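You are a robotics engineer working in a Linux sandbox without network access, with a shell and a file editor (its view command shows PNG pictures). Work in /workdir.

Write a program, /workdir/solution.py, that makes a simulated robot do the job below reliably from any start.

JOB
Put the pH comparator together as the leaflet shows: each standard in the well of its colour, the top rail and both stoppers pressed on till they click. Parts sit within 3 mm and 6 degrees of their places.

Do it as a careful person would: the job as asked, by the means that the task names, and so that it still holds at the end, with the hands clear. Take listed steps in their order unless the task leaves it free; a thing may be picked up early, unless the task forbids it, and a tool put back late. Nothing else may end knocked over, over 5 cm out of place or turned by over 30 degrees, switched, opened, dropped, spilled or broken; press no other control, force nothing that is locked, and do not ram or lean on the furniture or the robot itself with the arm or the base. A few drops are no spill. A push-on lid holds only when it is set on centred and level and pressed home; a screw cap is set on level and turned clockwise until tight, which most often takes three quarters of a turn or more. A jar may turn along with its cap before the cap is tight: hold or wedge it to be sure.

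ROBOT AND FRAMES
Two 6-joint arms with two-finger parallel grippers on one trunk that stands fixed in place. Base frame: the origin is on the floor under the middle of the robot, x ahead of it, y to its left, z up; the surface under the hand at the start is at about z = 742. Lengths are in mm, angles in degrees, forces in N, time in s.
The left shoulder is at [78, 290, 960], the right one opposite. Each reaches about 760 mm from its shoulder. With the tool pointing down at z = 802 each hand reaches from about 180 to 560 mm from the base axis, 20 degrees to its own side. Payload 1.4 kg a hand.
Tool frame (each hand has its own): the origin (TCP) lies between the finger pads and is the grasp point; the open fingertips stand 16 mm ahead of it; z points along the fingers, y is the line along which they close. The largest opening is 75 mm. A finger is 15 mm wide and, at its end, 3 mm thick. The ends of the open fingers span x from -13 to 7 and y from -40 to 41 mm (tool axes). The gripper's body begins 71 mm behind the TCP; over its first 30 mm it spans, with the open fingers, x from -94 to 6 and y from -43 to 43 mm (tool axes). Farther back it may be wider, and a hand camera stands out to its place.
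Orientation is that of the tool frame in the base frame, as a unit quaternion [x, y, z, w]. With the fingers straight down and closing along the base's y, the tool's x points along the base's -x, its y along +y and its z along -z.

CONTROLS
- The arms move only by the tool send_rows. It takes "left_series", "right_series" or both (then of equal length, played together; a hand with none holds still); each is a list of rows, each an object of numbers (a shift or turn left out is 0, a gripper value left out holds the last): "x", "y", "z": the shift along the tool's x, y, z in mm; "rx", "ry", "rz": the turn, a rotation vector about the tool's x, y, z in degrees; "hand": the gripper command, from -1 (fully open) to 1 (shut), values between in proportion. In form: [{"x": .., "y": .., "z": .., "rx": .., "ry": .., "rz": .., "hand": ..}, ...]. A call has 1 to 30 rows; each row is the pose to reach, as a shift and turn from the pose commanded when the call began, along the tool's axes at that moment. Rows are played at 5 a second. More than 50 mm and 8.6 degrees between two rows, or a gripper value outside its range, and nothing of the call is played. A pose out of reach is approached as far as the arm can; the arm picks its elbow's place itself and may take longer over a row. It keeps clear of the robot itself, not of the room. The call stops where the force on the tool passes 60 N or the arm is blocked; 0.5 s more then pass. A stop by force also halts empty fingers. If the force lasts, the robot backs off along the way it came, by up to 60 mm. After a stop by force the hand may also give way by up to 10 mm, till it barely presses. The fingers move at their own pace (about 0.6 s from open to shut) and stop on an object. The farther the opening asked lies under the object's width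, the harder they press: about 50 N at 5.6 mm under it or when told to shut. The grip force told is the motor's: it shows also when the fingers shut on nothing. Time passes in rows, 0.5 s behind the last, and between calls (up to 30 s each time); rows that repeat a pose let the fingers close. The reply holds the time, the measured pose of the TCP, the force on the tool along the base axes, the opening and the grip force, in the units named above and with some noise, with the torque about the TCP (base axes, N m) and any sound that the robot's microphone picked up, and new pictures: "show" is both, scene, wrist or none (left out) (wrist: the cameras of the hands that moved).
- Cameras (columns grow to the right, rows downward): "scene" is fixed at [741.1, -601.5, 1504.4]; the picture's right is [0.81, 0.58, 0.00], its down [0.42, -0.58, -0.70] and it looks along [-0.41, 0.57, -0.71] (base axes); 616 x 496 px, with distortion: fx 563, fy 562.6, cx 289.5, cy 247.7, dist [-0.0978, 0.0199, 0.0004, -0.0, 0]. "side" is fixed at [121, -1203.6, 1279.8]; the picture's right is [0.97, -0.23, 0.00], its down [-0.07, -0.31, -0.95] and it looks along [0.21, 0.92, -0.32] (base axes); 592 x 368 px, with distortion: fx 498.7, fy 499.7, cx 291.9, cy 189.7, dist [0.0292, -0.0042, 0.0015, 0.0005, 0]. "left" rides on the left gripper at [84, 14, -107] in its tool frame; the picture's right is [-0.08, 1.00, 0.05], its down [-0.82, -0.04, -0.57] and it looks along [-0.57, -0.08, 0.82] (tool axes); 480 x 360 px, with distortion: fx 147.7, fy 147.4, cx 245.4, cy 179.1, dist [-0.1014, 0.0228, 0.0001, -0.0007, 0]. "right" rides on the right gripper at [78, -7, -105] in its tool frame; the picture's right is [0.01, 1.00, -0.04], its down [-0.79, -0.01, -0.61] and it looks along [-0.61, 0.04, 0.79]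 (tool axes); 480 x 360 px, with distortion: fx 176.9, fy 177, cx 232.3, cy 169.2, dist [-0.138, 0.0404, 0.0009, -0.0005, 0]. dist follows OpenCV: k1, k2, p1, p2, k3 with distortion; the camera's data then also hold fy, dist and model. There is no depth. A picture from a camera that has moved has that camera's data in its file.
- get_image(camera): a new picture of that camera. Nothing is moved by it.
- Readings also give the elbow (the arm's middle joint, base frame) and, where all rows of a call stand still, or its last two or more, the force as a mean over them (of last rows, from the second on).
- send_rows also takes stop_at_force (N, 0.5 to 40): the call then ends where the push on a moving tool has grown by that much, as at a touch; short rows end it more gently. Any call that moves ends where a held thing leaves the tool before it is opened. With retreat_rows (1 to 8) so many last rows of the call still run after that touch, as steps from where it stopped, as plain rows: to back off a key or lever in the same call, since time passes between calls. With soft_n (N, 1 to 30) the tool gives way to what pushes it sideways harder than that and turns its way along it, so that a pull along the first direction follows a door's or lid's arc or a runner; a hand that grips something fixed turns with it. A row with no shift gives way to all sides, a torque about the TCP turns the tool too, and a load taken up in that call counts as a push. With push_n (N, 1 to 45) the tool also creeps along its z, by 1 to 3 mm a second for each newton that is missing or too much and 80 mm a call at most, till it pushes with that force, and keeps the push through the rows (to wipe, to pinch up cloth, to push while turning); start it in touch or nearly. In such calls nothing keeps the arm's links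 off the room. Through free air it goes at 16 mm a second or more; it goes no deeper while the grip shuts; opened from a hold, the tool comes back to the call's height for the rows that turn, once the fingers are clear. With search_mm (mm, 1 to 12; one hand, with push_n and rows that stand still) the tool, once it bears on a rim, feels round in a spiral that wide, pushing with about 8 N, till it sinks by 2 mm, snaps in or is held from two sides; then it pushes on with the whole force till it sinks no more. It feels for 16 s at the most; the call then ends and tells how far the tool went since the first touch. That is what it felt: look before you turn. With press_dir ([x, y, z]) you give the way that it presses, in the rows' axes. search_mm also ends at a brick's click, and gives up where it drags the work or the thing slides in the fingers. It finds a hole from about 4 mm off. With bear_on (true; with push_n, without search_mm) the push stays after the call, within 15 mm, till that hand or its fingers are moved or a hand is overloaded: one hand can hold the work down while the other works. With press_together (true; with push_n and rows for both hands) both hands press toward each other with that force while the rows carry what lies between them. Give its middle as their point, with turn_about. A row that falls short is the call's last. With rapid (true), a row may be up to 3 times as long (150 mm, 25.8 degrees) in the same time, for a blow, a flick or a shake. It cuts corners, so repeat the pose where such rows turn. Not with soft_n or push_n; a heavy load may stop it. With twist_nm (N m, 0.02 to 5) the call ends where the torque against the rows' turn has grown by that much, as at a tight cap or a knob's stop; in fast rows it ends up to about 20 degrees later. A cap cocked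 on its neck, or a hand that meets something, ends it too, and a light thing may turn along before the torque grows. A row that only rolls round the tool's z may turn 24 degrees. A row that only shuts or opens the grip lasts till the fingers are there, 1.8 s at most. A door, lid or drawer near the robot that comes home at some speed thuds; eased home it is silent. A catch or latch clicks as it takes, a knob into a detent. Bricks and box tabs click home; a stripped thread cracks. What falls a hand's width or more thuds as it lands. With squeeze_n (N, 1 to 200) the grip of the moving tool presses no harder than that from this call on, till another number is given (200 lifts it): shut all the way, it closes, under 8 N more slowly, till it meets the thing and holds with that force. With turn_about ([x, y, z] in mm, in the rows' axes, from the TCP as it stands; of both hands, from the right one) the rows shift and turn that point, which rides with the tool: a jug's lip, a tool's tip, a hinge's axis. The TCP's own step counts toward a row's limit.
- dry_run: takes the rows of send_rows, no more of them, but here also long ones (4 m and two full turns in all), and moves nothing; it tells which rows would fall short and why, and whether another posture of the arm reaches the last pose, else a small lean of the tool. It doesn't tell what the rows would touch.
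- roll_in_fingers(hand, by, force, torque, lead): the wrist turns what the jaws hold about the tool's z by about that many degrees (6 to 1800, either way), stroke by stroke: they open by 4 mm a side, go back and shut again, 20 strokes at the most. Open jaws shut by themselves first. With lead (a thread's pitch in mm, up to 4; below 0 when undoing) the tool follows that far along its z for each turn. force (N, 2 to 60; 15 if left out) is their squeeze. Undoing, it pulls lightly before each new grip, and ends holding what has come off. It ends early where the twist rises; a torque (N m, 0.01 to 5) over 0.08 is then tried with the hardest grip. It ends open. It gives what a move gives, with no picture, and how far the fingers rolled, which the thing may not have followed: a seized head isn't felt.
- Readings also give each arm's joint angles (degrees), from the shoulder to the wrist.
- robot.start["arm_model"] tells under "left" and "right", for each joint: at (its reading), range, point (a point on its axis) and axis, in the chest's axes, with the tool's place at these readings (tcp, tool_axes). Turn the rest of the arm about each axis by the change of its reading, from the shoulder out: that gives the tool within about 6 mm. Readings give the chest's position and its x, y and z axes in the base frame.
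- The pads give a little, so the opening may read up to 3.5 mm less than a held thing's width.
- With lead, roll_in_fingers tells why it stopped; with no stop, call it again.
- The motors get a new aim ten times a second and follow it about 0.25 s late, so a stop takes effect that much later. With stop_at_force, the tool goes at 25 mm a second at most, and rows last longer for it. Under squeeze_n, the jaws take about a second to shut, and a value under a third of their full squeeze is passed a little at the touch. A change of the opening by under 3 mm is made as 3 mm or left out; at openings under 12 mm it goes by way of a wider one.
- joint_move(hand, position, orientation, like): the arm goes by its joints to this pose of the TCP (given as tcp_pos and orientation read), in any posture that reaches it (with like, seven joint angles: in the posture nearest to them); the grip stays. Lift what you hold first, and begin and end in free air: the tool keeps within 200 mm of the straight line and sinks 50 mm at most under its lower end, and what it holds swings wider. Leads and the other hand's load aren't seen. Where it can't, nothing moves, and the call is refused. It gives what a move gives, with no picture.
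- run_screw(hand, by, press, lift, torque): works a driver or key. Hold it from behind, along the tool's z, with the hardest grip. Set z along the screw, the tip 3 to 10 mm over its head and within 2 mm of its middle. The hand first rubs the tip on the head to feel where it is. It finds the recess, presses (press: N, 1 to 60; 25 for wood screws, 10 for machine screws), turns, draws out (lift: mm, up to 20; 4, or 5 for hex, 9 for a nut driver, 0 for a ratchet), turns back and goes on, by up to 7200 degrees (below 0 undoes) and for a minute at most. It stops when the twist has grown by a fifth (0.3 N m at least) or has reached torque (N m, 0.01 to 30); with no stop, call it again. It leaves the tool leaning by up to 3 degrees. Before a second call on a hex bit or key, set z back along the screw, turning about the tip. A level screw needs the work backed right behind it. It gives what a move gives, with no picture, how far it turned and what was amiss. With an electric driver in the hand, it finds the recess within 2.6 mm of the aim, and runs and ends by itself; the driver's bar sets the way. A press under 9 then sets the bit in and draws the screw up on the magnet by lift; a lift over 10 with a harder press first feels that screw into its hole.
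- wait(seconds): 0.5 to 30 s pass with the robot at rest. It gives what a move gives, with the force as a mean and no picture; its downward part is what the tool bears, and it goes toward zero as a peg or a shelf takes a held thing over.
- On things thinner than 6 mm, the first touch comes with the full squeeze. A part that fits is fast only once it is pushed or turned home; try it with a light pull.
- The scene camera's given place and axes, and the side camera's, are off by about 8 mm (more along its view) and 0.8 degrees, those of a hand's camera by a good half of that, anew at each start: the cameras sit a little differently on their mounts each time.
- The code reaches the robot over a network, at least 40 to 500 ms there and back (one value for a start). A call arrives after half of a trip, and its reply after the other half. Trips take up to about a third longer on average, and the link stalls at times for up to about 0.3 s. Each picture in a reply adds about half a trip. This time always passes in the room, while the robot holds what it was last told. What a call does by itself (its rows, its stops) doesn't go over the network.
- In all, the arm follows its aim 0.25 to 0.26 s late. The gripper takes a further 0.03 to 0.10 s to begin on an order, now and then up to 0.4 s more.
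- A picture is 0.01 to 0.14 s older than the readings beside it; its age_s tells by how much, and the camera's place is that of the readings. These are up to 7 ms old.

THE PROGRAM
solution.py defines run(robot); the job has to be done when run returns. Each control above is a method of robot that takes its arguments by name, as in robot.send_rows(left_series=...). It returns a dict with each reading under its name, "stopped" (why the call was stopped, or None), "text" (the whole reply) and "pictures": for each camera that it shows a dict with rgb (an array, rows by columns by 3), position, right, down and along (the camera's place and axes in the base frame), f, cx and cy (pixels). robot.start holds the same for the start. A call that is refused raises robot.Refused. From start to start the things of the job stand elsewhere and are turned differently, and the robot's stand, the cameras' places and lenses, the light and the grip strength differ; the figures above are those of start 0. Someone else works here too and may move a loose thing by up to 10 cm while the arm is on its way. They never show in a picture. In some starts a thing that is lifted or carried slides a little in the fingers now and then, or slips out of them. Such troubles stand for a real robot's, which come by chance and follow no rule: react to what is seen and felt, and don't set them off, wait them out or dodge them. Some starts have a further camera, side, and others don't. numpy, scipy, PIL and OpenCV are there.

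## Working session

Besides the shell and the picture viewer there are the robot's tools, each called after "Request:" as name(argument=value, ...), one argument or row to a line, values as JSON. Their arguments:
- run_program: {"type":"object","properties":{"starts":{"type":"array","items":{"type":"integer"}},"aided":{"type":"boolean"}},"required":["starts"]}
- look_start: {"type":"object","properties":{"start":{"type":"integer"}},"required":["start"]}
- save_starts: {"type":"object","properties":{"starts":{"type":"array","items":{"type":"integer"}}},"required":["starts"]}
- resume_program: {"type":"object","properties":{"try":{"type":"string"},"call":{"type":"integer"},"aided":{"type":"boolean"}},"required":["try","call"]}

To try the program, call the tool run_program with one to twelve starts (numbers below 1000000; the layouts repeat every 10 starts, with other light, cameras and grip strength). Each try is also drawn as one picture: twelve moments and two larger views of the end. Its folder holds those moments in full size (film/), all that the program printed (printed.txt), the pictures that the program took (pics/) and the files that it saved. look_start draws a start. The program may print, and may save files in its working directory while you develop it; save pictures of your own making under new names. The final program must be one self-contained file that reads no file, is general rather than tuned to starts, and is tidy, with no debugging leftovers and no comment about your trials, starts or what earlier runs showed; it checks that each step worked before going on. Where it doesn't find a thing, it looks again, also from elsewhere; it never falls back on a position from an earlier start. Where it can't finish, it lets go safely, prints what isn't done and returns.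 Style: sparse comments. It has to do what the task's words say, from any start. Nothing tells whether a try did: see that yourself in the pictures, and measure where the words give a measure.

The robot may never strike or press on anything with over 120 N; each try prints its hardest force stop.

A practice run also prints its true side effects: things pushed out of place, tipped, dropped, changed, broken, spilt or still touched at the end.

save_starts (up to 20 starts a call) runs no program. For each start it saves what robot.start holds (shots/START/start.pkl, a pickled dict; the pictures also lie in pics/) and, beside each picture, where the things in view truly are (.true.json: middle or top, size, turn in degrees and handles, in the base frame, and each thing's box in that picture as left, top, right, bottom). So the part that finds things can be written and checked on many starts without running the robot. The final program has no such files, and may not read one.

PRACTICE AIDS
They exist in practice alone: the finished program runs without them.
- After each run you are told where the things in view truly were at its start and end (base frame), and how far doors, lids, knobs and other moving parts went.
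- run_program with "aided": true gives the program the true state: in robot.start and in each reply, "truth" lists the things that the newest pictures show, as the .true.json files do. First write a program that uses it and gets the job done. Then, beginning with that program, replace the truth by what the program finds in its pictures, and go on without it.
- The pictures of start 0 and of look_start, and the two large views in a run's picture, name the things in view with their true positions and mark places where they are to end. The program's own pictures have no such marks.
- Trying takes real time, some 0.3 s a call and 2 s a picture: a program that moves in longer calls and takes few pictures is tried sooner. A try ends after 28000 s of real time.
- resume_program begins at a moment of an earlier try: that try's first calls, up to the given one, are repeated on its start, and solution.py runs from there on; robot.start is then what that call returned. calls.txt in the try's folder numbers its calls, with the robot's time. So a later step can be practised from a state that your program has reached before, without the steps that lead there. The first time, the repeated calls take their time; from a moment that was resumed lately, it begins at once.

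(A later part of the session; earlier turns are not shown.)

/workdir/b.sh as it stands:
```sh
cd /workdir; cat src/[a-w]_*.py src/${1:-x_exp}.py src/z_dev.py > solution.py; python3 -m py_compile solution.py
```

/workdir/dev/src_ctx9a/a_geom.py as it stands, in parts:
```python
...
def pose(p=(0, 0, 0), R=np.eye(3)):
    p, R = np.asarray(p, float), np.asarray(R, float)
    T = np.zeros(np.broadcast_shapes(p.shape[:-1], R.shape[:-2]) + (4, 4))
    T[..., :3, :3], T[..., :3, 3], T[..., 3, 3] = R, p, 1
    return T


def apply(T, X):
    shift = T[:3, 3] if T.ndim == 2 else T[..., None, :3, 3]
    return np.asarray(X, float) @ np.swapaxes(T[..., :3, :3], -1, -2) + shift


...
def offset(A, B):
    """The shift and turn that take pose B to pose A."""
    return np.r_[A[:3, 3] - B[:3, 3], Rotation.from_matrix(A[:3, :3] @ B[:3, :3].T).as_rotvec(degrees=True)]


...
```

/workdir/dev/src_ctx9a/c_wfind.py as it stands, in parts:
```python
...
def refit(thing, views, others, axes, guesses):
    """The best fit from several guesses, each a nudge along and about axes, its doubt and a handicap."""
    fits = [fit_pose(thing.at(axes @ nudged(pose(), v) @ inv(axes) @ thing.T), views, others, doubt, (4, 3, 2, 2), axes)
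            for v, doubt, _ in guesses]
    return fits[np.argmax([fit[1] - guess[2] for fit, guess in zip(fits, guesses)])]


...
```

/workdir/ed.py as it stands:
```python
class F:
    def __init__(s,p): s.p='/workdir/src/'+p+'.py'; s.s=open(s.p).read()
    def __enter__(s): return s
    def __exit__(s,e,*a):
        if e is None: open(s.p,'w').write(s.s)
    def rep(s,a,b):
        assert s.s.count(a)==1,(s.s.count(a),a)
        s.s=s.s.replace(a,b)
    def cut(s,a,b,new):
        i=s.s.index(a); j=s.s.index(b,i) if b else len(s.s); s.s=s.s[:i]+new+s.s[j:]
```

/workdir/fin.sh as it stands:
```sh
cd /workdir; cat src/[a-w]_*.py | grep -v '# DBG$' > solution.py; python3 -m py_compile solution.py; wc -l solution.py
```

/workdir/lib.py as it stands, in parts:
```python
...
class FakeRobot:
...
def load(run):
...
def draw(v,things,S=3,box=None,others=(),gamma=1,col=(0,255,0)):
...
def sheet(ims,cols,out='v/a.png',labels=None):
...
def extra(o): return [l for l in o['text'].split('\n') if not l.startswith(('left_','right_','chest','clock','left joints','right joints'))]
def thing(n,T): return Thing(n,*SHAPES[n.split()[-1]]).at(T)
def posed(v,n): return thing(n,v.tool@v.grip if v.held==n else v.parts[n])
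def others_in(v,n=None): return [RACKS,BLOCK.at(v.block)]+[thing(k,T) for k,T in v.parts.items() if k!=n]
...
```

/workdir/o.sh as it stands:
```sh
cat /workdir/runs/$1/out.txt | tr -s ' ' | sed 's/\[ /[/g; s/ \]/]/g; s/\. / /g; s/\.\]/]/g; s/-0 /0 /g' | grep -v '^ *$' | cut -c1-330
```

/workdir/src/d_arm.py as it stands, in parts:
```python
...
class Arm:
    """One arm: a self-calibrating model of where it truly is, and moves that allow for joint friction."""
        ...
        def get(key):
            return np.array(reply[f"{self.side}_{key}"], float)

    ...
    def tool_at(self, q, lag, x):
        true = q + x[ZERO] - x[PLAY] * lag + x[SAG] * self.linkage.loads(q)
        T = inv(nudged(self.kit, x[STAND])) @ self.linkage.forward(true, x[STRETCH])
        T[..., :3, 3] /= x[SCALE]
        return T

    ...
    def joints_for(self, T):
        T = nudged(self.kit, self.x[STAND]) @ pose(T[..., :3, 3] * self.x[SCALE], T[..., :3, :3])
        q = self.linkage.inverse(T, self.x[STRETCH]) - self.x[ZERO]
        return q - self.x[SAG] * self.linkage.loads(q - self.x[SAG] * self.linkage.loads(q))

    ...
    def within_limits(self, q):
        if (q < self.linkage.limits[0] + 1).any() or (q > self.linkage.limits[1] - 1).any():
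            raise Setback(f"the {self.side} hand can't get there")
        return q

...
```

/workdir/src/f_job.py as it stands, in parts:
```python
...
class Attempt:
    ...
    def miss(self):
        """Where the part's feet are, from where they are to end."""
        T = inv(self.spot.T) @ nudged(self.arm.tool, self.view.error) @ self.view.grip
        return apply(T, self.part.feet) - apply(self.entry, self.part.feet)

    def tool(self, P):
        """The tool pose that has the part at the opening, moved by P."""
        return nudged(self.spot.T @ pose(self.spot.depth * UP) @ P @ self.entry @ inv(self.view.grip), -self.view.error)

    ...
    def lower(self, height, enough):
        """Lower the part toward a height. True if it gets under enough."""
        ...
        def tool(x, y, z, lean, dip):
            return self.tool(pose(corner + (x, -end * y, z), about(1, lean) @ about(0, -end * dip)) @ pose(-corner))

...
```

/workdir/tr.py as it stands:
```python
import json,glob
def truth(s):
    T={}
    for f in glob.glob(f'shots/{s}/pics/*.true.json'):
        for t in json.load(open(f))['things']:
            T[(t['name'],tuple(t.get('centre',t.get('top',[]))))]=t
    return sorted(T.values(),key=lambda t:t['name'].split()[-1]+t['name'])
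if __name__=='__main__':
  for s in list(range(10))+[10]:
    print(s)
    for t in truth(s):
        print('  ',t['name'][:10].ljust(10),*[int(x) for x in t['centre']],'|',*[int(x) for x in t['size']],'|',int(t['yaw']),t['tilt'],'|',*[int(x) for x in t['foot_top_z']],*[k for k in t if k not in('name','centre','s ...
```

View /workdir/runs/045_start120/film.png

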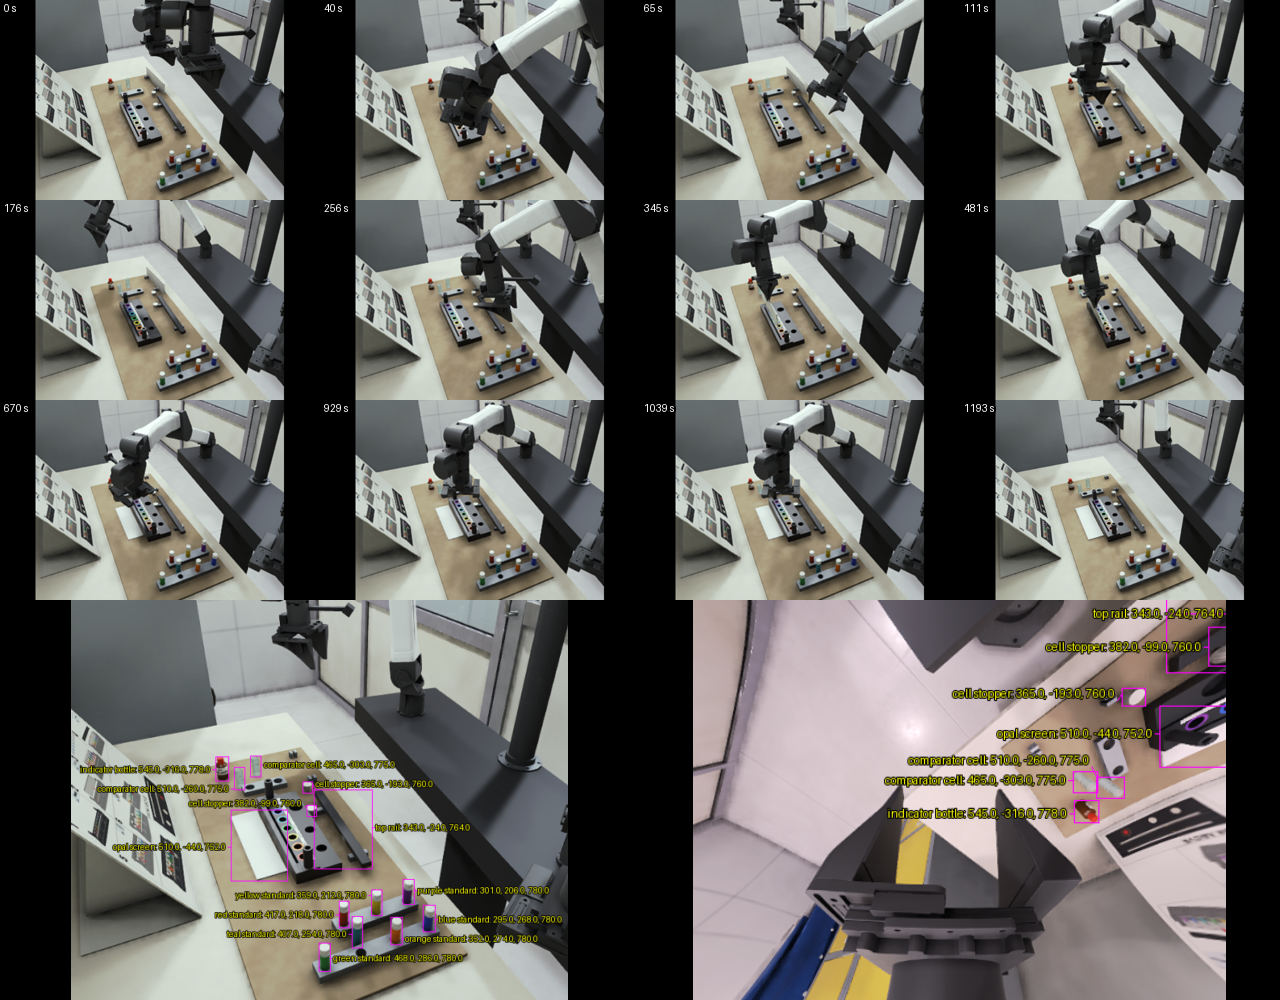

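```bash
cd /workdir && export OMP_NUM_THREADS=1 OPENBLAS_NUM_THREADS=1 && sed -n 1,58p src/c_wfind.py | grep -A28 'def refit'; grep -A32 '^def fit_pose' src/c_*.py | cut -d- -f2-; cat > t.py <<'E'
from lib import *
ims=[]
for r,n,box in(('045_start120','opal screen',(100,40,400,300)),('045_start121','outer cell',(170,110,320,240))):
    L,V,arms=load('runs/'+r)
    H=[v for v in V if v.held==n]
    for v in H[0:4:2]:
        ims.append(draw(v,[posed(v,n)],600/(box[2]-box[0]),box,gamma=0.8))
sheet(ims,2)
E
python3 t.py
```

```text
def refit(thing, views, others, axes, guesses):
    """The best fit from several guesses, each a nudge along and about axes, its doubt and a handicap."""
    fits = [fit_pose(thing.at(axes @ nudged(pose(), v) @ inv(axes) @ thing.T), views, others, doubt, (4, 3, 2, 2), axes)
            for v, doubt, _ in guesses]
    return fits[np.argmax([fit[1] - guess[2] for fit, guess in zip(fits, guesses)])]


def colour(views, thing, z, others):
    """The median hue, saturation and value of a thing's side at height z, or of its top."""
    found = []
    for view in views:
src/c_wfind.py:def fit_pose(thing, views, others, doubt, reaches=(3, 2, 2), axes=None):
    """Fit a thing to the views. doubt is how far it may shift along and turn about axes. Returns pose and support."""
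    axes = pose(thing.T[:3, 3]) if axes is None else axes
    local, prior, v = inv(axes) @ thing.T, np.diag(np.maximum(doubt, 1e-3) ** -2.0), np.zeros(6)
    for reach in reaches:
        found = [Matches(view, thing.at(axes @ nudged(pose(), v) @ local), others, reach) for view in views]
        r, A = jacobian(lambda x: np.concatenate([m.residual(axes @ nudged(pose(), x) @ local) for m in found]), v)
        v = v - np.linalg.solve(A.T @ A + prior, A.T @ r + prior @ v)
    return axes @ nudged(pose(), v) @ local, sum(m.weight.sum() for m in found) / (len(r) + 10)


def refit(thing, views, others, axes, guesses):
    """The best fit from several guesses, each a nudge along and about axes, its doubt and a handicap."""
    fits = [fit_pose(thing.at(axes @ nudged(pose(), v) @ inv(axes) @ thing.T), views, others, doubt, (4, 3, 2, 2), axes)
            for v, doubt, _ in guesses]
    return fits[np.argmax([fit[1] - guess[2] for fit, guess in zip(fits, guesses)])]


def colour(views, thing, z, others):
    """The median hue, saturation and value of a thing's side at height z, or of its top."""
    found = []
    for view in views:
        eye = apply(inv(thing.T), view.eye) - z * UP
        toward = eye * [1, thing.round, 0]
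        toward /= norm(toward) + 1e-9
        if z >= thing.height or toward @ eye > 0.3 * norm(eye):
            X = apply(thing.T, [z * UP + toward * thing.radius * (z < thing.height)])
            found += list(view.sample(view.project(X))[view.sees(X, others)])
    return cv2.cvtColor(np.float32([[np.median(found or [(0, 0, 0)], axis=0)]]), cv2.COLOR_RGB2HSV)[0, 0]


def slid_by(view, standard):
    """How much lower than it is thought to be a standard's coloured body is seen to begin under its cap."""
```

View /workdir/v/a.png

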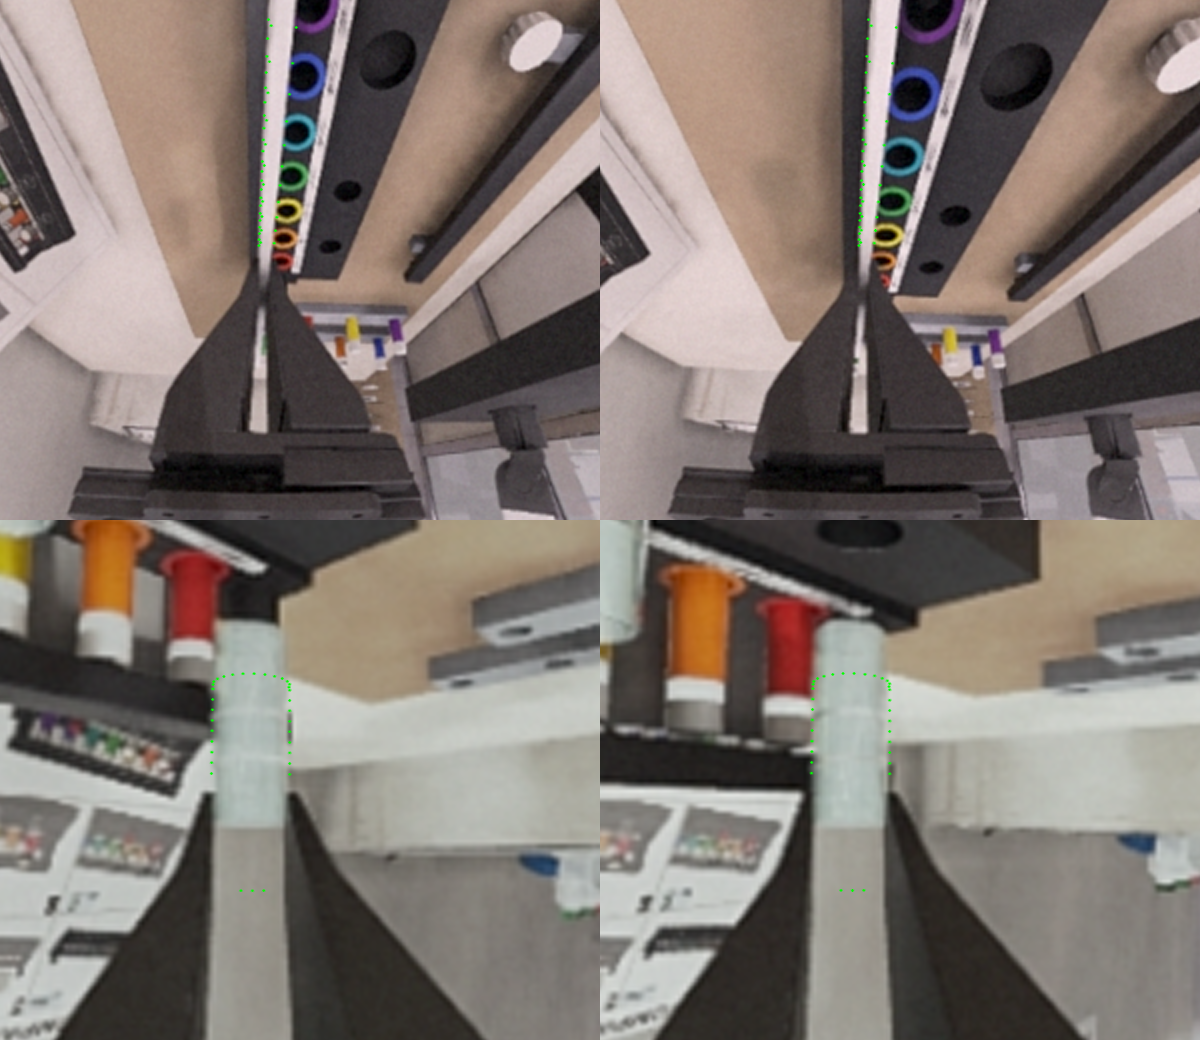

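```bash
cd /workdir && export OMP_NUM_THREADS=1 OPENBLAS_NUM_THREADS=1 && cat > t.py <<'E'
from lib import *
L,V,arms=load('runs/045_start120')
H=[v for v in V if v.held]
print([v.i for v in H])
g=H[0].grip; s=thing('opal screen',None)
for m in L['moves']:
    if H[0].i-8<m['i']<H[4].i+1 and not any(h.i+2<m['i']<h.i+9 for h in H[1:4]): print(m['i'],apply(m['tool']@g,s.feet).ravel().round(1),m['force'],L['log'][m['i']][2]['right_torque'],L['log'][m['i']][2]['right_finger_gap'])
for v in H[:6]: print(v.i,offset(v.block,pose())[[0,1,5]])
E
python3 t.py; cat > solution.py <<'E'
def run(robot):
    for c in ("scene", "right"):
        o = robot.get_image(camera=c)
        print([{k: t[k] for k in ('centre', 'tilt', 'yaw', 'foot_top_z')} for t in o["truth"] if "screen" in t["name"] or "block" in t["name"]])
E
```

```text
[116, 118, 131, 144, 163, 167, 171, 175, 177]
109 [-171.3 -333.1   94.3 -183.4 -136.2   97.3] [ 1.1 -0.9 -2.8] [-0.03, 0.0, 0.0] 3.0
111 [ 15.4  98.4  76.   15.5 -98.9  75.4] [5.8 3.1 0.1] [-0.06, 0.01, -0.03] 3.0
112 [  10.5   96.6   56.1   11.3 -100.7   59.1] [1.5 2.3 0.6] [-0.06, 0.02, -0.02] 3.0
113 [ 14.   98.6  76.9  13.2 -98.7  76.4] [-6.  -2.4 -1.1] [-0.04, 0.0, -0.05] 3.0
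114 [ 18.1  99.2  79.8  17.7 -98.1  78.2] [-0.6  0.   0.9] [-0.07, 0.03, -0.02] 3.0
115 [ 16.7  99.2  76.   16.5 -98.1  76. ] [ 1.6  0.6 -0.2] [-0.06, -0.02, -0.04] 3.0
117 [ 17.8  99.5  43.7  18.3 -97.8  42.6] [2.  0.5 0.4] [-0.08, 0.0, -0.03] 3.0
119 [ 15.  104.4  42.9  17.6 -92.8  35.5] [-1.5  0.8  1.1] [-0.13, 0.01, -0.09] 3.0
120 [ 16.1 104.8  42.   18.2 -92.4  35.3] [-0.4  1.5  3.1] [-0.3, 0.01, -0.08] 3.0
127 [ 10.7 103.9  37.6  13.3 -93.3  31.4] [-1.5  1.1  9.4] [-0.75, 0.05, -0.18] 3.0
129 [ 13.2 104.3  37.4  14.1 -92.8  28.6] [-6.5 -1.2  5.8] [-0.61, -0.08, -0.12] 3.0
130 [ 11.6 105.6  48.7  14.6 -91.3  35.7] [-2.  -0.4 -2.2] [0.0, -0.07, -0.03] 3.0
132 [ 14.6 107.5  41.2  16.8 -89.4  29. ] [-0.8 -0.3  5.3] [-0.43, 0.04, -0.13] 3.0
133 [ 14.2 110.3  41.   17.3 -86.6  28.8] [ 0.4  1.8 10.8] [-0.47, 0.07, -0.14] 3.0
140 [ 11.4 107.3  40.9  14.4 -89.5  28.5] [-2.6  0.3  7.3] [0.0, 0.09, -0.08] 3.0
142 [ 18.7 108.7  41.   20.1 -88.2  27.8] [-5.7 -1.8  7.1] [-0.07, -0.02, -0.11] 3.0
143 [ 14.4  99.7  44.3  15.8 -97.4  37.2] [-2.3 -1.2 -2. ] [0.04, 0.02, -0.05] 3.0
145 [ 11.3 106.   40.9  12.8 -90.9  28.4] [-0.6  0.7  7. ] [-0.07, 0.06, -0.14] 3.0
146 [ 14.  106.6  40.6  16.1 -90.3  28.5] [-1.   0.   6.6] [0.04, 0.03, -0.1] 3.0
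153 [ 11.2 105.7  39.7  12.7 -91.3  28.4] [-1.1  1.  10.7] [-0.01, 0.04, -0.09] 3.0
155 [ 13.2 106.   39.7  14.8 -91.   27.9] [-5.2 -1.4  8.8] [-0.12, 0.02, -0.06] 3.0
156 [   5.5   97.2   43.1    7.6 -100.    38.8] [-2.1 -0.8 -0.7] [0.21, 0.02, -0.05] 3.0
157 [  -9.    84.1   21.5  -10.6 -113.    31.4] [ 2.7  0.1 13.9] [-0.19, 0.08, 0.14] 3.0
159 [ -15.8   84.4   -0.3  -16.5 -112.6   11. ] [-0.5 -0.7 -2.2] [-0.03, -0.08, 0.03] 13.2
161 [ -20.9   80.6   -1.1  -21.8 -116.2   13.3] [-0.7  0.2 -0.1] [0.12, -0.13, -0.04] 3.0
162 [ -10.6   79.8   -2.3   -5.5 -116.7   14.2] [-6.4 -1.9  2.6] [0.38, -0.09, 0.07] 3.0
116 [-0.92  1.    0.53]
118 [-0.71  0.9   0.56]
131 [-2.4   0.19 -0.  ]
144 [-4.   -0.04 -0.15]
163 [-4.   -0.04 -0.15]
167 [-31.09  -4.7   -0.32]
```

```bash
cd /workdir && sh fin.sh; export OMP_NUM_THREADS=1 OPENBLAS_NUM_THREADS=1 && cat > t.py <<'E'
from lib import *
np.set_printoptions(precision=1)
L,V,arms=load('runs/045_start120')
for m in L['moves']:
    if 103<m['i']<122 or 154<m['i']<170: print(m['i'],len(L['log'][m['i']][1]['right_series']),round(L['log'][m['i']][2]['clock']-L['log'][m['i']-1][2].get('clock',np.nan),1),m['q'],m['cmd'][-1]-m['q'],extra(L['log'][m['i']][2]))
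E
python3 t.py | tr -s ' ' | cut -c1-200
```

```text
1875 solution.py
105 6 nan [ 5.1 9.4 132.2 35.6 107.2 89.8] [-0.4 0.7 0.8 -0.5 1. 0.9] []
106 10 2.6 [ 5.2 12.5 134.3 30.3 106.8 89.7] [-0.5 0.8 0.8 -0.6 -0.8 -0.7] []
108 9 2.4 [ 4.9 7.7 131.6 37.9 106.4 89.3] [-0.3 -1.3 -1.5 1.2 -0.7 -0.5] []
109 11 2.8 [ 5.6 0.6 121.4 55.8 106.1 89.7] [ 0.3 -1.3 -1. 0.3 -0.7 0.5] []
111 21 4.9 [ 28.8 56.6 42.8 69.1 66.6 -62. ] [ 0.5 -1.8 0.3 -0.6 -1. -0.7] []
112 10 2.6 [ 28.5 58.6 43.1 68.9 66.8 -62.1] [-0.5 0.1 0. -0.4 -1.2 -0.6] []
113 11 2.8 [ 28.5 56.5 43.1 69.2 66.6 -61.6] [-0.5 1.2 -0.5 -0.4 -1.1 -0.9] []
114 11 2.8 [ 28.3 56.9 41.8 69.5 66.5 -61.9] [-0.4 1. 0.5 -0.6 -0.9 -0.7] []
115 11 2.8 [ 28.5 57. 42.3 69.1 66.9 -61.8] [-0.6 1.1 0.1 -0.3 -1.3 -0.8] []
117 9 nan [ 28.4 56.8 50.4 61. 66.6 -62.1] [-0.4 1. 0.6 -0.6 -1. -0.5] []
119 11 nan [ 29.6 46.3 72. 42.3 68.1 -61.6] [-0.5 1.5 0.5 -1.2 -1.3 -0.9] []
120 11 2.8 [ 29.8 46.3 72.1 41.9 68.5 -61.4] [-0.7 1.9 0.6 -1.1 -1.9 -1.1] []
121 11 2.9 [ 29.6 46.8 71.2 42.7 68.3 -61.4] [-0.7 1.7 1.5 -2. -2. -1.3] []
155 23 5.2 [ 28.3 52.8 60.6 52.4 64.4 -62. ] [-0.7 4.9 -0.1 2.6 0.8 -0.9] []
156 6 1.9 [ 28.3 52.6 59. 56.7 65.8 -62.5] [-0.5 -0.7 -0.4 0.8 1.6 -0.7] []
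157 21 4.8 [ 29.6 51.2 64.6 54.8 69.3 -60.9] [ 0.7 3.5 2.6 -2. 0.7 0.8] []
159 30 6.6 [ 29.8 52.9 66.1 52.9 68.8 -60.8] [ 0.4 -2. -1. 0.1 -1.1 0.7] []
161 6 1.9 [ 29.8 52.9 65.9 54.6 69.2 -60.7] [ 0.3 -1.1 -1.3 3.2 0.4 0.4] []
162 11 2.8 [ 28.9 57.9 56.7 60.2 69.6 -63.1] [-0.9 2.3 -0.6 -0.3 3.1 -0.3] []
164 11 nan [ 28.7 60. 43. 76.9 73.7 -63.1] [-0.4 0.5 -1.2 1.8 -1.1 0.4] []
165 9 2.4 [ 29.3 51.8 57.5 58.6 70.7 -61.8] [ 0.5 1.1 1.2 -1.4 -0.9 0.9] []
166 11 2.8 [ 29. 51.7 57.7 58.1 70.8 -61.8] [-0.5 1.2 1. -0.9 -1. -0.8] []
168 6 nan [ 29. 51.2 52.9 63.3 70.6 -61.9] [-0.4 -2.1 -1.1 0.7 -0.9 -0.7] []
```

```bash
cd /workdir && export OMP_NUM_THREADS=1 OPENBLAS_NUM_THREADS=1 && sh o.sh 036_start49 | grep -E 'then \[[-0-9. ]* (2[2-9]|3[0-9])[.0-9]*\]' | head -6 | cut -c1-170; cat > t.py <<'E'
from lib import *
runs=sorted(glob.glob('runs/03[67]_*')+glob.glob('runs/045_*'))[int(sys.argv[1])::2]
out=[];F=[]
for r in runs:
    L,V,arms=load(r)
    for m in L['moves']:
        if len(m['cmd'])==10 and np.allclose(m['cmd'][0],m['cmd'][2]): F.append((r,m['i'],m['force'][2]))
    n=0
    for k,v in enumerate(V):
        if v.held and v.held.split()[-1] in('cell','bottle','stopper') and V[k-1].held:
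            n+=1
            if n>12: continue
            part=posed(v,v.held); s=[]
            for slide in (0,2.5,5,7.5,10,12.5,15,17.5):
                g=((*(-slide*v.tool[2,:3]),0,0,0),(1,1,1,.7,.5,.5) if slide else (.5,1,.5,.7,.5,.5),0)
                s.append(refit(part,[v],others_in(v,v.held),v.tool,[g])[1])
            out.append((r[5:],k,part.kind,np.array(s)))
pickle.dump((out,F),open(f'v/sl{sys.argv[1]}.pkl','wb'))
E
python3 t.py 0 & python3 t.py 1; wait; cat > t1.py <<'E'
from lib import *
A=[pickle.load(open(f'v/sl{k}.pkl','rb')) for k in(0,1)]
out=A[0][0]+A[1][0]; F=np.array([f[2] for f in A[0][1]+A[1][1]])
print(len(out),len(F),np.percentile(F,[1,50,90,97,99,99.7]))
for r,k,kind,s in out:
    if s[1:].max()-s[0]>0.04 and (s[3:].max()-s[0]>0.0 or s[1:].max()-s[0]>0.08): print(r,k,kind,s)
import collections
print(collections.Counter(f[0][5:] for f in A[0][1]+A[1][1] if f[2]>4.5))
E
python3 t1.py
```

```text
 in hand [0.1 0.1 0.6 0 -0.4 0] 0.53 0.62 7.2 at [2 -1.7 28.1] then [10.3 -7.3 25.5] 12 [-1.3 0.9 0.9] 
147 3305 [-0.5   1.3   2.1   2.6   4.28  8.62]
036_start41 100 stopper [0.21 0.37 0.24 0.25 0.21 0.24 0.11 0.17]
036_start41 101 stopper [0.12 0.42 0.18 0.18 0.19 0.26 0.24 0.28]
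036_start44 99 cell [0.41 0.5  0.49 0.23 0.23 0.23 0.28 0.3 ]
037_start51 108 cell [0.36 0.45 0.39 0.23 0.15 0.27 0.24 0.19]
037_start51 109 cell [0.31 0.41 0.31 0.22 0.23 0.23 0.21 0.18]
045_start121 113 cell [0.3  0.34 0.35 0.43 0.41 0.44 0.4  0.37]
045_start121 114 cell [0.31 0.31 0.3  0.27 0.35 0.39 0.31 0.25]
045_start121 115 cell [0.35 0.37 0.39 0.34 0.46 0.48 0.41 0.35]
045_start121 116 cell [0.25 0.22 0.28 0.25 0.34 0.37 0.3  0.29]
045_start121 117 cell [0.31 0.32 0.36 0.39 0.44 0.51 0.45 0.38]
045_start121 118 cell [0.3  0.33 0.38 0.31 0.43 0.44 0.37 0.36]
045_start121 119 cell [0.34 0.37 0.38 0.33 0.41 0.47 0.45 0.47]
045_start121 120 cell [0.34 0.4  0.44 0.46 0.42 0.57 0.52 0.39]
045_start121 121 cell [0.26 0.36 0.27 0.26 0.25 0.37 0.36 0.27]
045_start121 122 cell [0.38 0.37 0.4  0.45 0.42 0.49 0.49 0.3 ]
045_start121 123 cell [0.4  0.4  0.42 0.46 0.48 0.52 0.5  0.32]
Counter({'045_start120': 24, '036_start49': 3, '037_start48': 1, '045_start113': 1, '045_start129': 1})
```

```bash
cd /workdir && cat > e.py <<'E'
from ed import F
with F('d_arm') as f:
    f.rep('''        False if a try misses by more than most, as when something is in the way, or ends lower than T by sunk.
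''','''        False if something is in the way, so that a try bears on it or misses by over most, or if one ends sunk too low.
''')
    f.rep('''        q = self.within_limits(self.joints_for(T))
        J = self.levers''','''        q, trim = self.within_limits(self.joints_for(T)), self.trim
        J = self.levers''')
    f.rep('''            if miss > most or off[:, 2].min() > sunk or self.snapped:
                return False
            if miss < tolerance * (1 + 0.1 * k):
                break
''','''            if miss < tolerance * (1 + 0.1 * k):
                break
            if miss > most or self.force[2] > 4.5 or off[:, 2].min() > sunk or self.snapped:
                self.trim = trim
                return False
''')
with F('f_job') as f:
    f.rep('''        slides = [(-slide * view.tool[2, :3], 0.08) for slide in (2.5, 5) if part.round]
''','''        farthest = 15 if part.kind in ("cell", "bottle") else 5 * part.round
        slides = [(-slide * view.tool[2, :3], 0.08) for slide in np.arange(farthest, 0, -2.5)]
''')
    f.rep('early > 3.5 or k in','early > 3 or k in')
E
python3 e.py; sh o.sh 045_start113 | sed -n '/^orange/,/^middle cell/p' | cut -c1-190 | grep -vE '^ *(4|8|12|16|20|24) '; sh o.sh 045_start113 | grep -oE 'released, block.*' | cut -c16- | tr '\n' ' ';  sh o.sh 045_start113 | grep -B6 'was blocked' | cut -c1-150 | head -9; sh o.sh 045_start129 | sed -n '/^orange/,/^red/p' | cut -c1-190
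```

```text
orange standard left 39 7 0.4 check [-0.5 -0.2 0] 0.57 0.64 0.7 gap 12.9 off [0.5 0 -1]
 lean 0 1.5 
 in hand [-0.3 0.3 0.2 -0.1 -0.3 0] 0.44 0.65 1.4 1.5 1.3 2.8 27.8 at [20.7 -5.7 54.6] then [48.9 -17.1 54.2] 18 [-0.5 -0.1 7.2] 
 in hand [0.2 0.1 0.2 0.1 0 -0] 0.46 0.61 !! the left hand can't get there
 lean 0 1.4 
 in hand [-0.1 -0.1 0.2 -0.1 -0.3 0] 0.48 0.54 0.8 at [-0.5 1.1 16.8] then [-0.7 0.7 8.1] 14 [-0.8 -0.1 2.2] then [0.7 0.5 -0.3] 14 [-0.7 -0.6 3.1] 
 released, block [47.4 -7.6 -10.6]
found [-157 239 29] 0 0
orange standard left 50 9 0.4 check [-0.9 0.2 -0] 0.6 0.48 1.4 1.3 gap 12.9 off [0.5 0.6 -0.9]
 lean 0 5.8 3.6 3.0 4.3 1.9 
 in hand [0 0.7 0.2 -0.1 -0.2 0.1] 0.49 0.61 2.4 1.7 1.6 1.0 at [-0.6 0.9 21.8] then [1.3 0.6 17.7] 18 [-1.4 0.2 3.3] 
 in hand [0.1 0.4 0.2 -0.4 -0.2 0.2] 0.47 0.61 0.6 at [-2.4 0.1 21.3] then [-2 -0.2 14.3] 18 [-0.5 -0.6 1.5] then [-0.1 -0.6 -0.3] 18 [0.8 -1.3 2.8] 
 released, block [48.4 -4.9 -11.3]
 lifts [-0.1 -0.1] 0.53 0.56
red standard left 50 11 1.3 check [-0.3 -0.2 0] 0.45 0.53 0.4 gap 12.9 off [0.4 0.6 -0.4]
 lean 0 1.4 
 in hand [0.3 0.7 0.6 -0.3 -0.3 0.1] 0.57 0.63 0.8 1.2 0.5 at [-0.8 -0.3 22.2] then [3.4 -1 19.2] 18 [-0.4 -0.5 3.2] 
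 in hand [0.4 0.5 0.6 -0.5 -0.2 0.3] 0.53 0.59 1.9 1.0 1.7 1.5 2.4 2.1 1.1 at [-0.9 -0.4 21.8] then [3.3 -1.3 18.2] 18 [-2.4 0.8 2.6] 
 in hand [0.4 0.6 0.5 -0.5 -0.2 0.3] 0.56 0.6 1.5 1.5 0.3 at [-1 -1 22] then [5.4 -1.5 18.6] 18 [-0.6 -0.3 4.2] 
 in hand [0.4 0.6 0.5 -0.4 -0.2 0.2] 0.56 0.58 2.2 0.7 at [-0.8 1.5 22.2] then [3.6 1 12] 18 [1.2 -1.9 1.8] then [4.5 0.9 0.1] 18 [-0.8 -0.2 2.6] 
 released, block [49.3 -5.6 -12.1]
 lifts [-0.2 -0.2] 0.59 0.62
top rail right 47 35 1.4 check [0 -0.5 -0.1] 0.72 0.54 3.0 1.3 gap 17.4 off [0.3 -0.2 1.6]
 lean 15 10.0 2.6 1.2 
 in hand [0.3 -0.4 0.2 0.3 -0.3 0.1] 0.73 0.64 1.6 2.2 2.3 2.5 2.8 1.2 at [-0.8 0.2 11.4 -1.1 0.2 11.7] then [1.8 0 4.7 0.2 0 5.6] 9 [-0.9 -0.4 0.5] 
 in hand [0.3 -0.3 0.2 0.3 -0.5 0.2] 0.73 0.63 1.2 1.3 2.0 2.6 2.4 1.6 2.1 2.3 1.1 at [-1.2 -1.6 12.6 -0.3 -1.6 11.7] then [-0.3 -0.2 7.9 0.3 -0.2 4.5] 9 [-1.3 1.5 -0.2] 
 released, block [52.5 -6.6 -13.9]
 lifts [1.1 1.3] 0.52 0.69
1.3 0.9 4 73 [2 -0.8 6] [59.3 -8.9 80] False
 28 317 [0.4 0.1 12.7] [61.7 -8.5 74] False
<< 482 send_rows stopped in row 7 (left hand): the arm was blocked (hand on something outsid >>
top rail: left hand: stopped in row 7 (left hand): the arm was blocked (hand on something outside); the commanded pose is now the measured one
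 lifts [0.6 0.9] 0.55 0.61
2.2 2.7 2.5 1.7 2.2 1.5 4 61 [0.8 -0.1 8.1] [53.6 66.5 79.6] False
 28 253 [-5.3 1.9 18.5] [50.4 67.6 73.6] False
 32 287 [-5.4 1.3 20.3] [50.3 67.2 73.4] False
 36 315 [-6.4 1.5 18.9] [50.2 66.7 73.5] False
<< 507 send_rows heard: snap >>
 40 342 [-1.1 0 20.3] [48.8 67.4 70.8] True
middle cell right 45 8 1.9 check [-0.3 0 -0] 0.32 0.66 1.6 1.7 1.2 gap 17.4 off [0.4 0.2 -1.6]
 [1.6 0.6 -0.4]  [9 2.1 1.3]  [9.8 1.7 1.3]  [8.7 1.9 1.2]  [8.9 1.6 1.1]  [9.4 1.6 1.1]  [13 2.9 0.9]  [47.4 -7.6 -10.6]  [48.4 -4.9 -11.3]  [49.3 -5.6 -12.1]  [52.5 -6.6 -13.9]  [37.8 0.5 -14.5]  [38.6 0.6 -14.6]  [39.3 -0.2 -14.8]  [38.9 0.6 -14.7]  [39.2 0.2 -14.7]  [38.9 0.3 -14.7]  8 118 [-1.5 1 10] [60.2 -7.2 78] False
 12 159 [-3.7 1.7 13.8] [60.9 -8.5 75.4] False
 16 201 [-4.1 1.3 13.3] [61 -8.5 75.2] False
 20 241 [-0.1 -0.6 14] [62.1 -8.1 73.8] False
 24 280 [1.7 -1.3 14.9] [62 -8.3 73.8] False
 28 317 [0.4 0.1 12.7] [61.7 -8.5 74] False
<< 482 send_rows stopped in row 7 (left hand): the arm was blocked (hand on something outsid >>
top rail: left hand: stopped in row 7 (left hand): the arm was blocked (hand on something outside); the commanded pose is now the measured one
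orange standard right 27 5 1.7 check [0.1 -0.2 -0] 0.6 0.68 1.5 1.5 1.6 gap 13.9 off [1.7 -0.4 0.6]
 lean 0 4.0 2.1 
 in hand [0.2 -0.6 0.1 0.4 0 -0.1] 0.68 0.68 20.6 at [11 4.4 54.1] then [27.9 7.6 53.8] 18 [-3 1.7 14.4] 
 in hand [0.2 -0.6 0.1 0.2 -0.1 -0] 0.61 0.48 !! no longer under it
 lean 0 5.1 3.6 3.2 2.8 1.8 
 in hand [0.3 -0.7 0 0.3 0.2 -0.1] 0.62 0.69 1.7 2.9 1.8 0.6 at [-0.9 -1.5 21.7] then [-0.4 -0.7 14.3] 18 [-1.2 1.2 1.7] then [-0.4 -0.6 0.1] 18 [-0.4 1.4 1.7] 
 released, block [10.5 3.1 -3.7]
 lifts [0.1 0.1] 0.59 0.69
red standard right 50 10 1.1 check [0 0 0] 0.58 0.63 1.1 gap 13.9 off [1.3 -0.3 0.3]
```

```bash
cd /workdir && export OMP_NUM_THREADS=1 OPENBLAS_NUM_THREADS=1 && cat > t.py <<'E'
from lib import *
runs=sorted(glob.glob('runs/03[67]_*')+glob.glob('runs/045_*'))
out=[]
for r in runs:
    L=pickle.load(open(r+'/log.pkl','rb')); R=FakeRobot(L['log'][0][2]); arms={s:Arm(R,s) for s in('left','right')}
    for m in L['moves']:
        if len(m['cmd'])==10 and np.allclose(m['cmd'][0],m['cmd'][2]):
            v=[v for v in L['views'] if v['i']<m['i']][-1]
            if v['held'] and 'standard' in v['held'] and v['side']==m['side']:
                a=arms[m['side']]; a.x,a.kit=v['x'],v['kit']
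                foot=v['grip'][:3,3]; z=apply(m['tool'],foot)
                if z[2]<66 and abs(z[1])<120:
                    back=(m['cmd'][3]-m['cmd'][7])
                    up=apply(a.tool_at(m['q']+back,0,a.x),foot)-apply(a.tool_at(m['q'],0,a.x),foot)
                    out.append((r[5:],m['i'],*up,z[2],*back))
A=np.array([o[2:] for o in out]); print(len(A),np.percentile(A[:,2],[5,25,50,75,90,99]),np.percentile(norm(A[:,:2],axis=1),[50,90,99]))
for k,o in enumerate(out):
    if o[5]>38: print(o[:2],np.array(o[2:]))
print(np.percentile(abs(A[:,4:]),[10,50,90],axis=0))
E
python3 t.py
```

```text
716 [18.64 21.36 23.68 25.09 26.04 28.12] [0.53 0.7  0.98]
('036_start45', 213) [-0.56  0.14 21.54 38.01  1.   -1.81 -1.8   3.45  2.88  1.4 ]
('036_start45', 214) [-0.65  0.16 21.57 39.34  1.   -1.81 -1.8   3.45  2.88  1.4 ]
('036_start45', 215) [-0.68  0.12 21.54 40.66  1.   -1.81 -1.8   3.45  2.88  1.4 ]
('036_start45', 216) [-0.78  0.1  21.6  42.21  1.   -1.81 -1.8   3.45  2.88  1.4 ]
('036_start45', 217) [-0.62  0.16 21.56 39.02  1.   -1.81 -1.8   3.45  2.88  1.4 ]
('036_start49', 275) [-0.09  0.24 25.55 62.17  1.   -1.81 -1.8   2.59  4.02  1.4 ]
('037_start48', 191) [-1.74  1.32 25.82 62.36  1.   -1.81 -1.8   3.43  3.1   1.4 ]
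('045_start113', 313) [-2.14  0.56 26.62 61.91  1.   -1.81 -1.8   3.14  3.43  1.4 ]
('045_start129', 294) [-2.04 -0.57 22.73 61.7   1.   -1.81 -1.8   3.28  2.95  1.4 ]
('045_start129', 300) [ 0.02  0.04 23.61 65.08  1.   -1.81 -1.8   2.53  3.05  1.4 ]
[[1.   1.81 1.8  3.23 2.57 1.4 ]
 [1.   1.81 1.8  3.41 2.99 1.4 ]
 [1.   1.81 1.8  3.89 3.65 1.4 ]]
```

```bash
cd /workdir && cat > e.py <<'E'
from ed import F
with F('f_job') as f:
    f.rep('''            if not depth:
                return self.lower(-1.5, 0.5)''','''            if self.miss()[:, 2].min() > depth + 16:
                return False
            if not depth:
                return self.lower(-1.5, 0.5)''')
    f.rep('''            elif early > 3 and touched:
                slide = -min(early - 1, 15) * view.tool[2, :3]''','''            elif 3 < early < 18 and touched:
                slide = -(early - 1) * view.tool[2, :3]''')
E
python3 e.py; sh b.sh x_full; cp -r src dev/src_ctx9b
```

```text
(no output)
```

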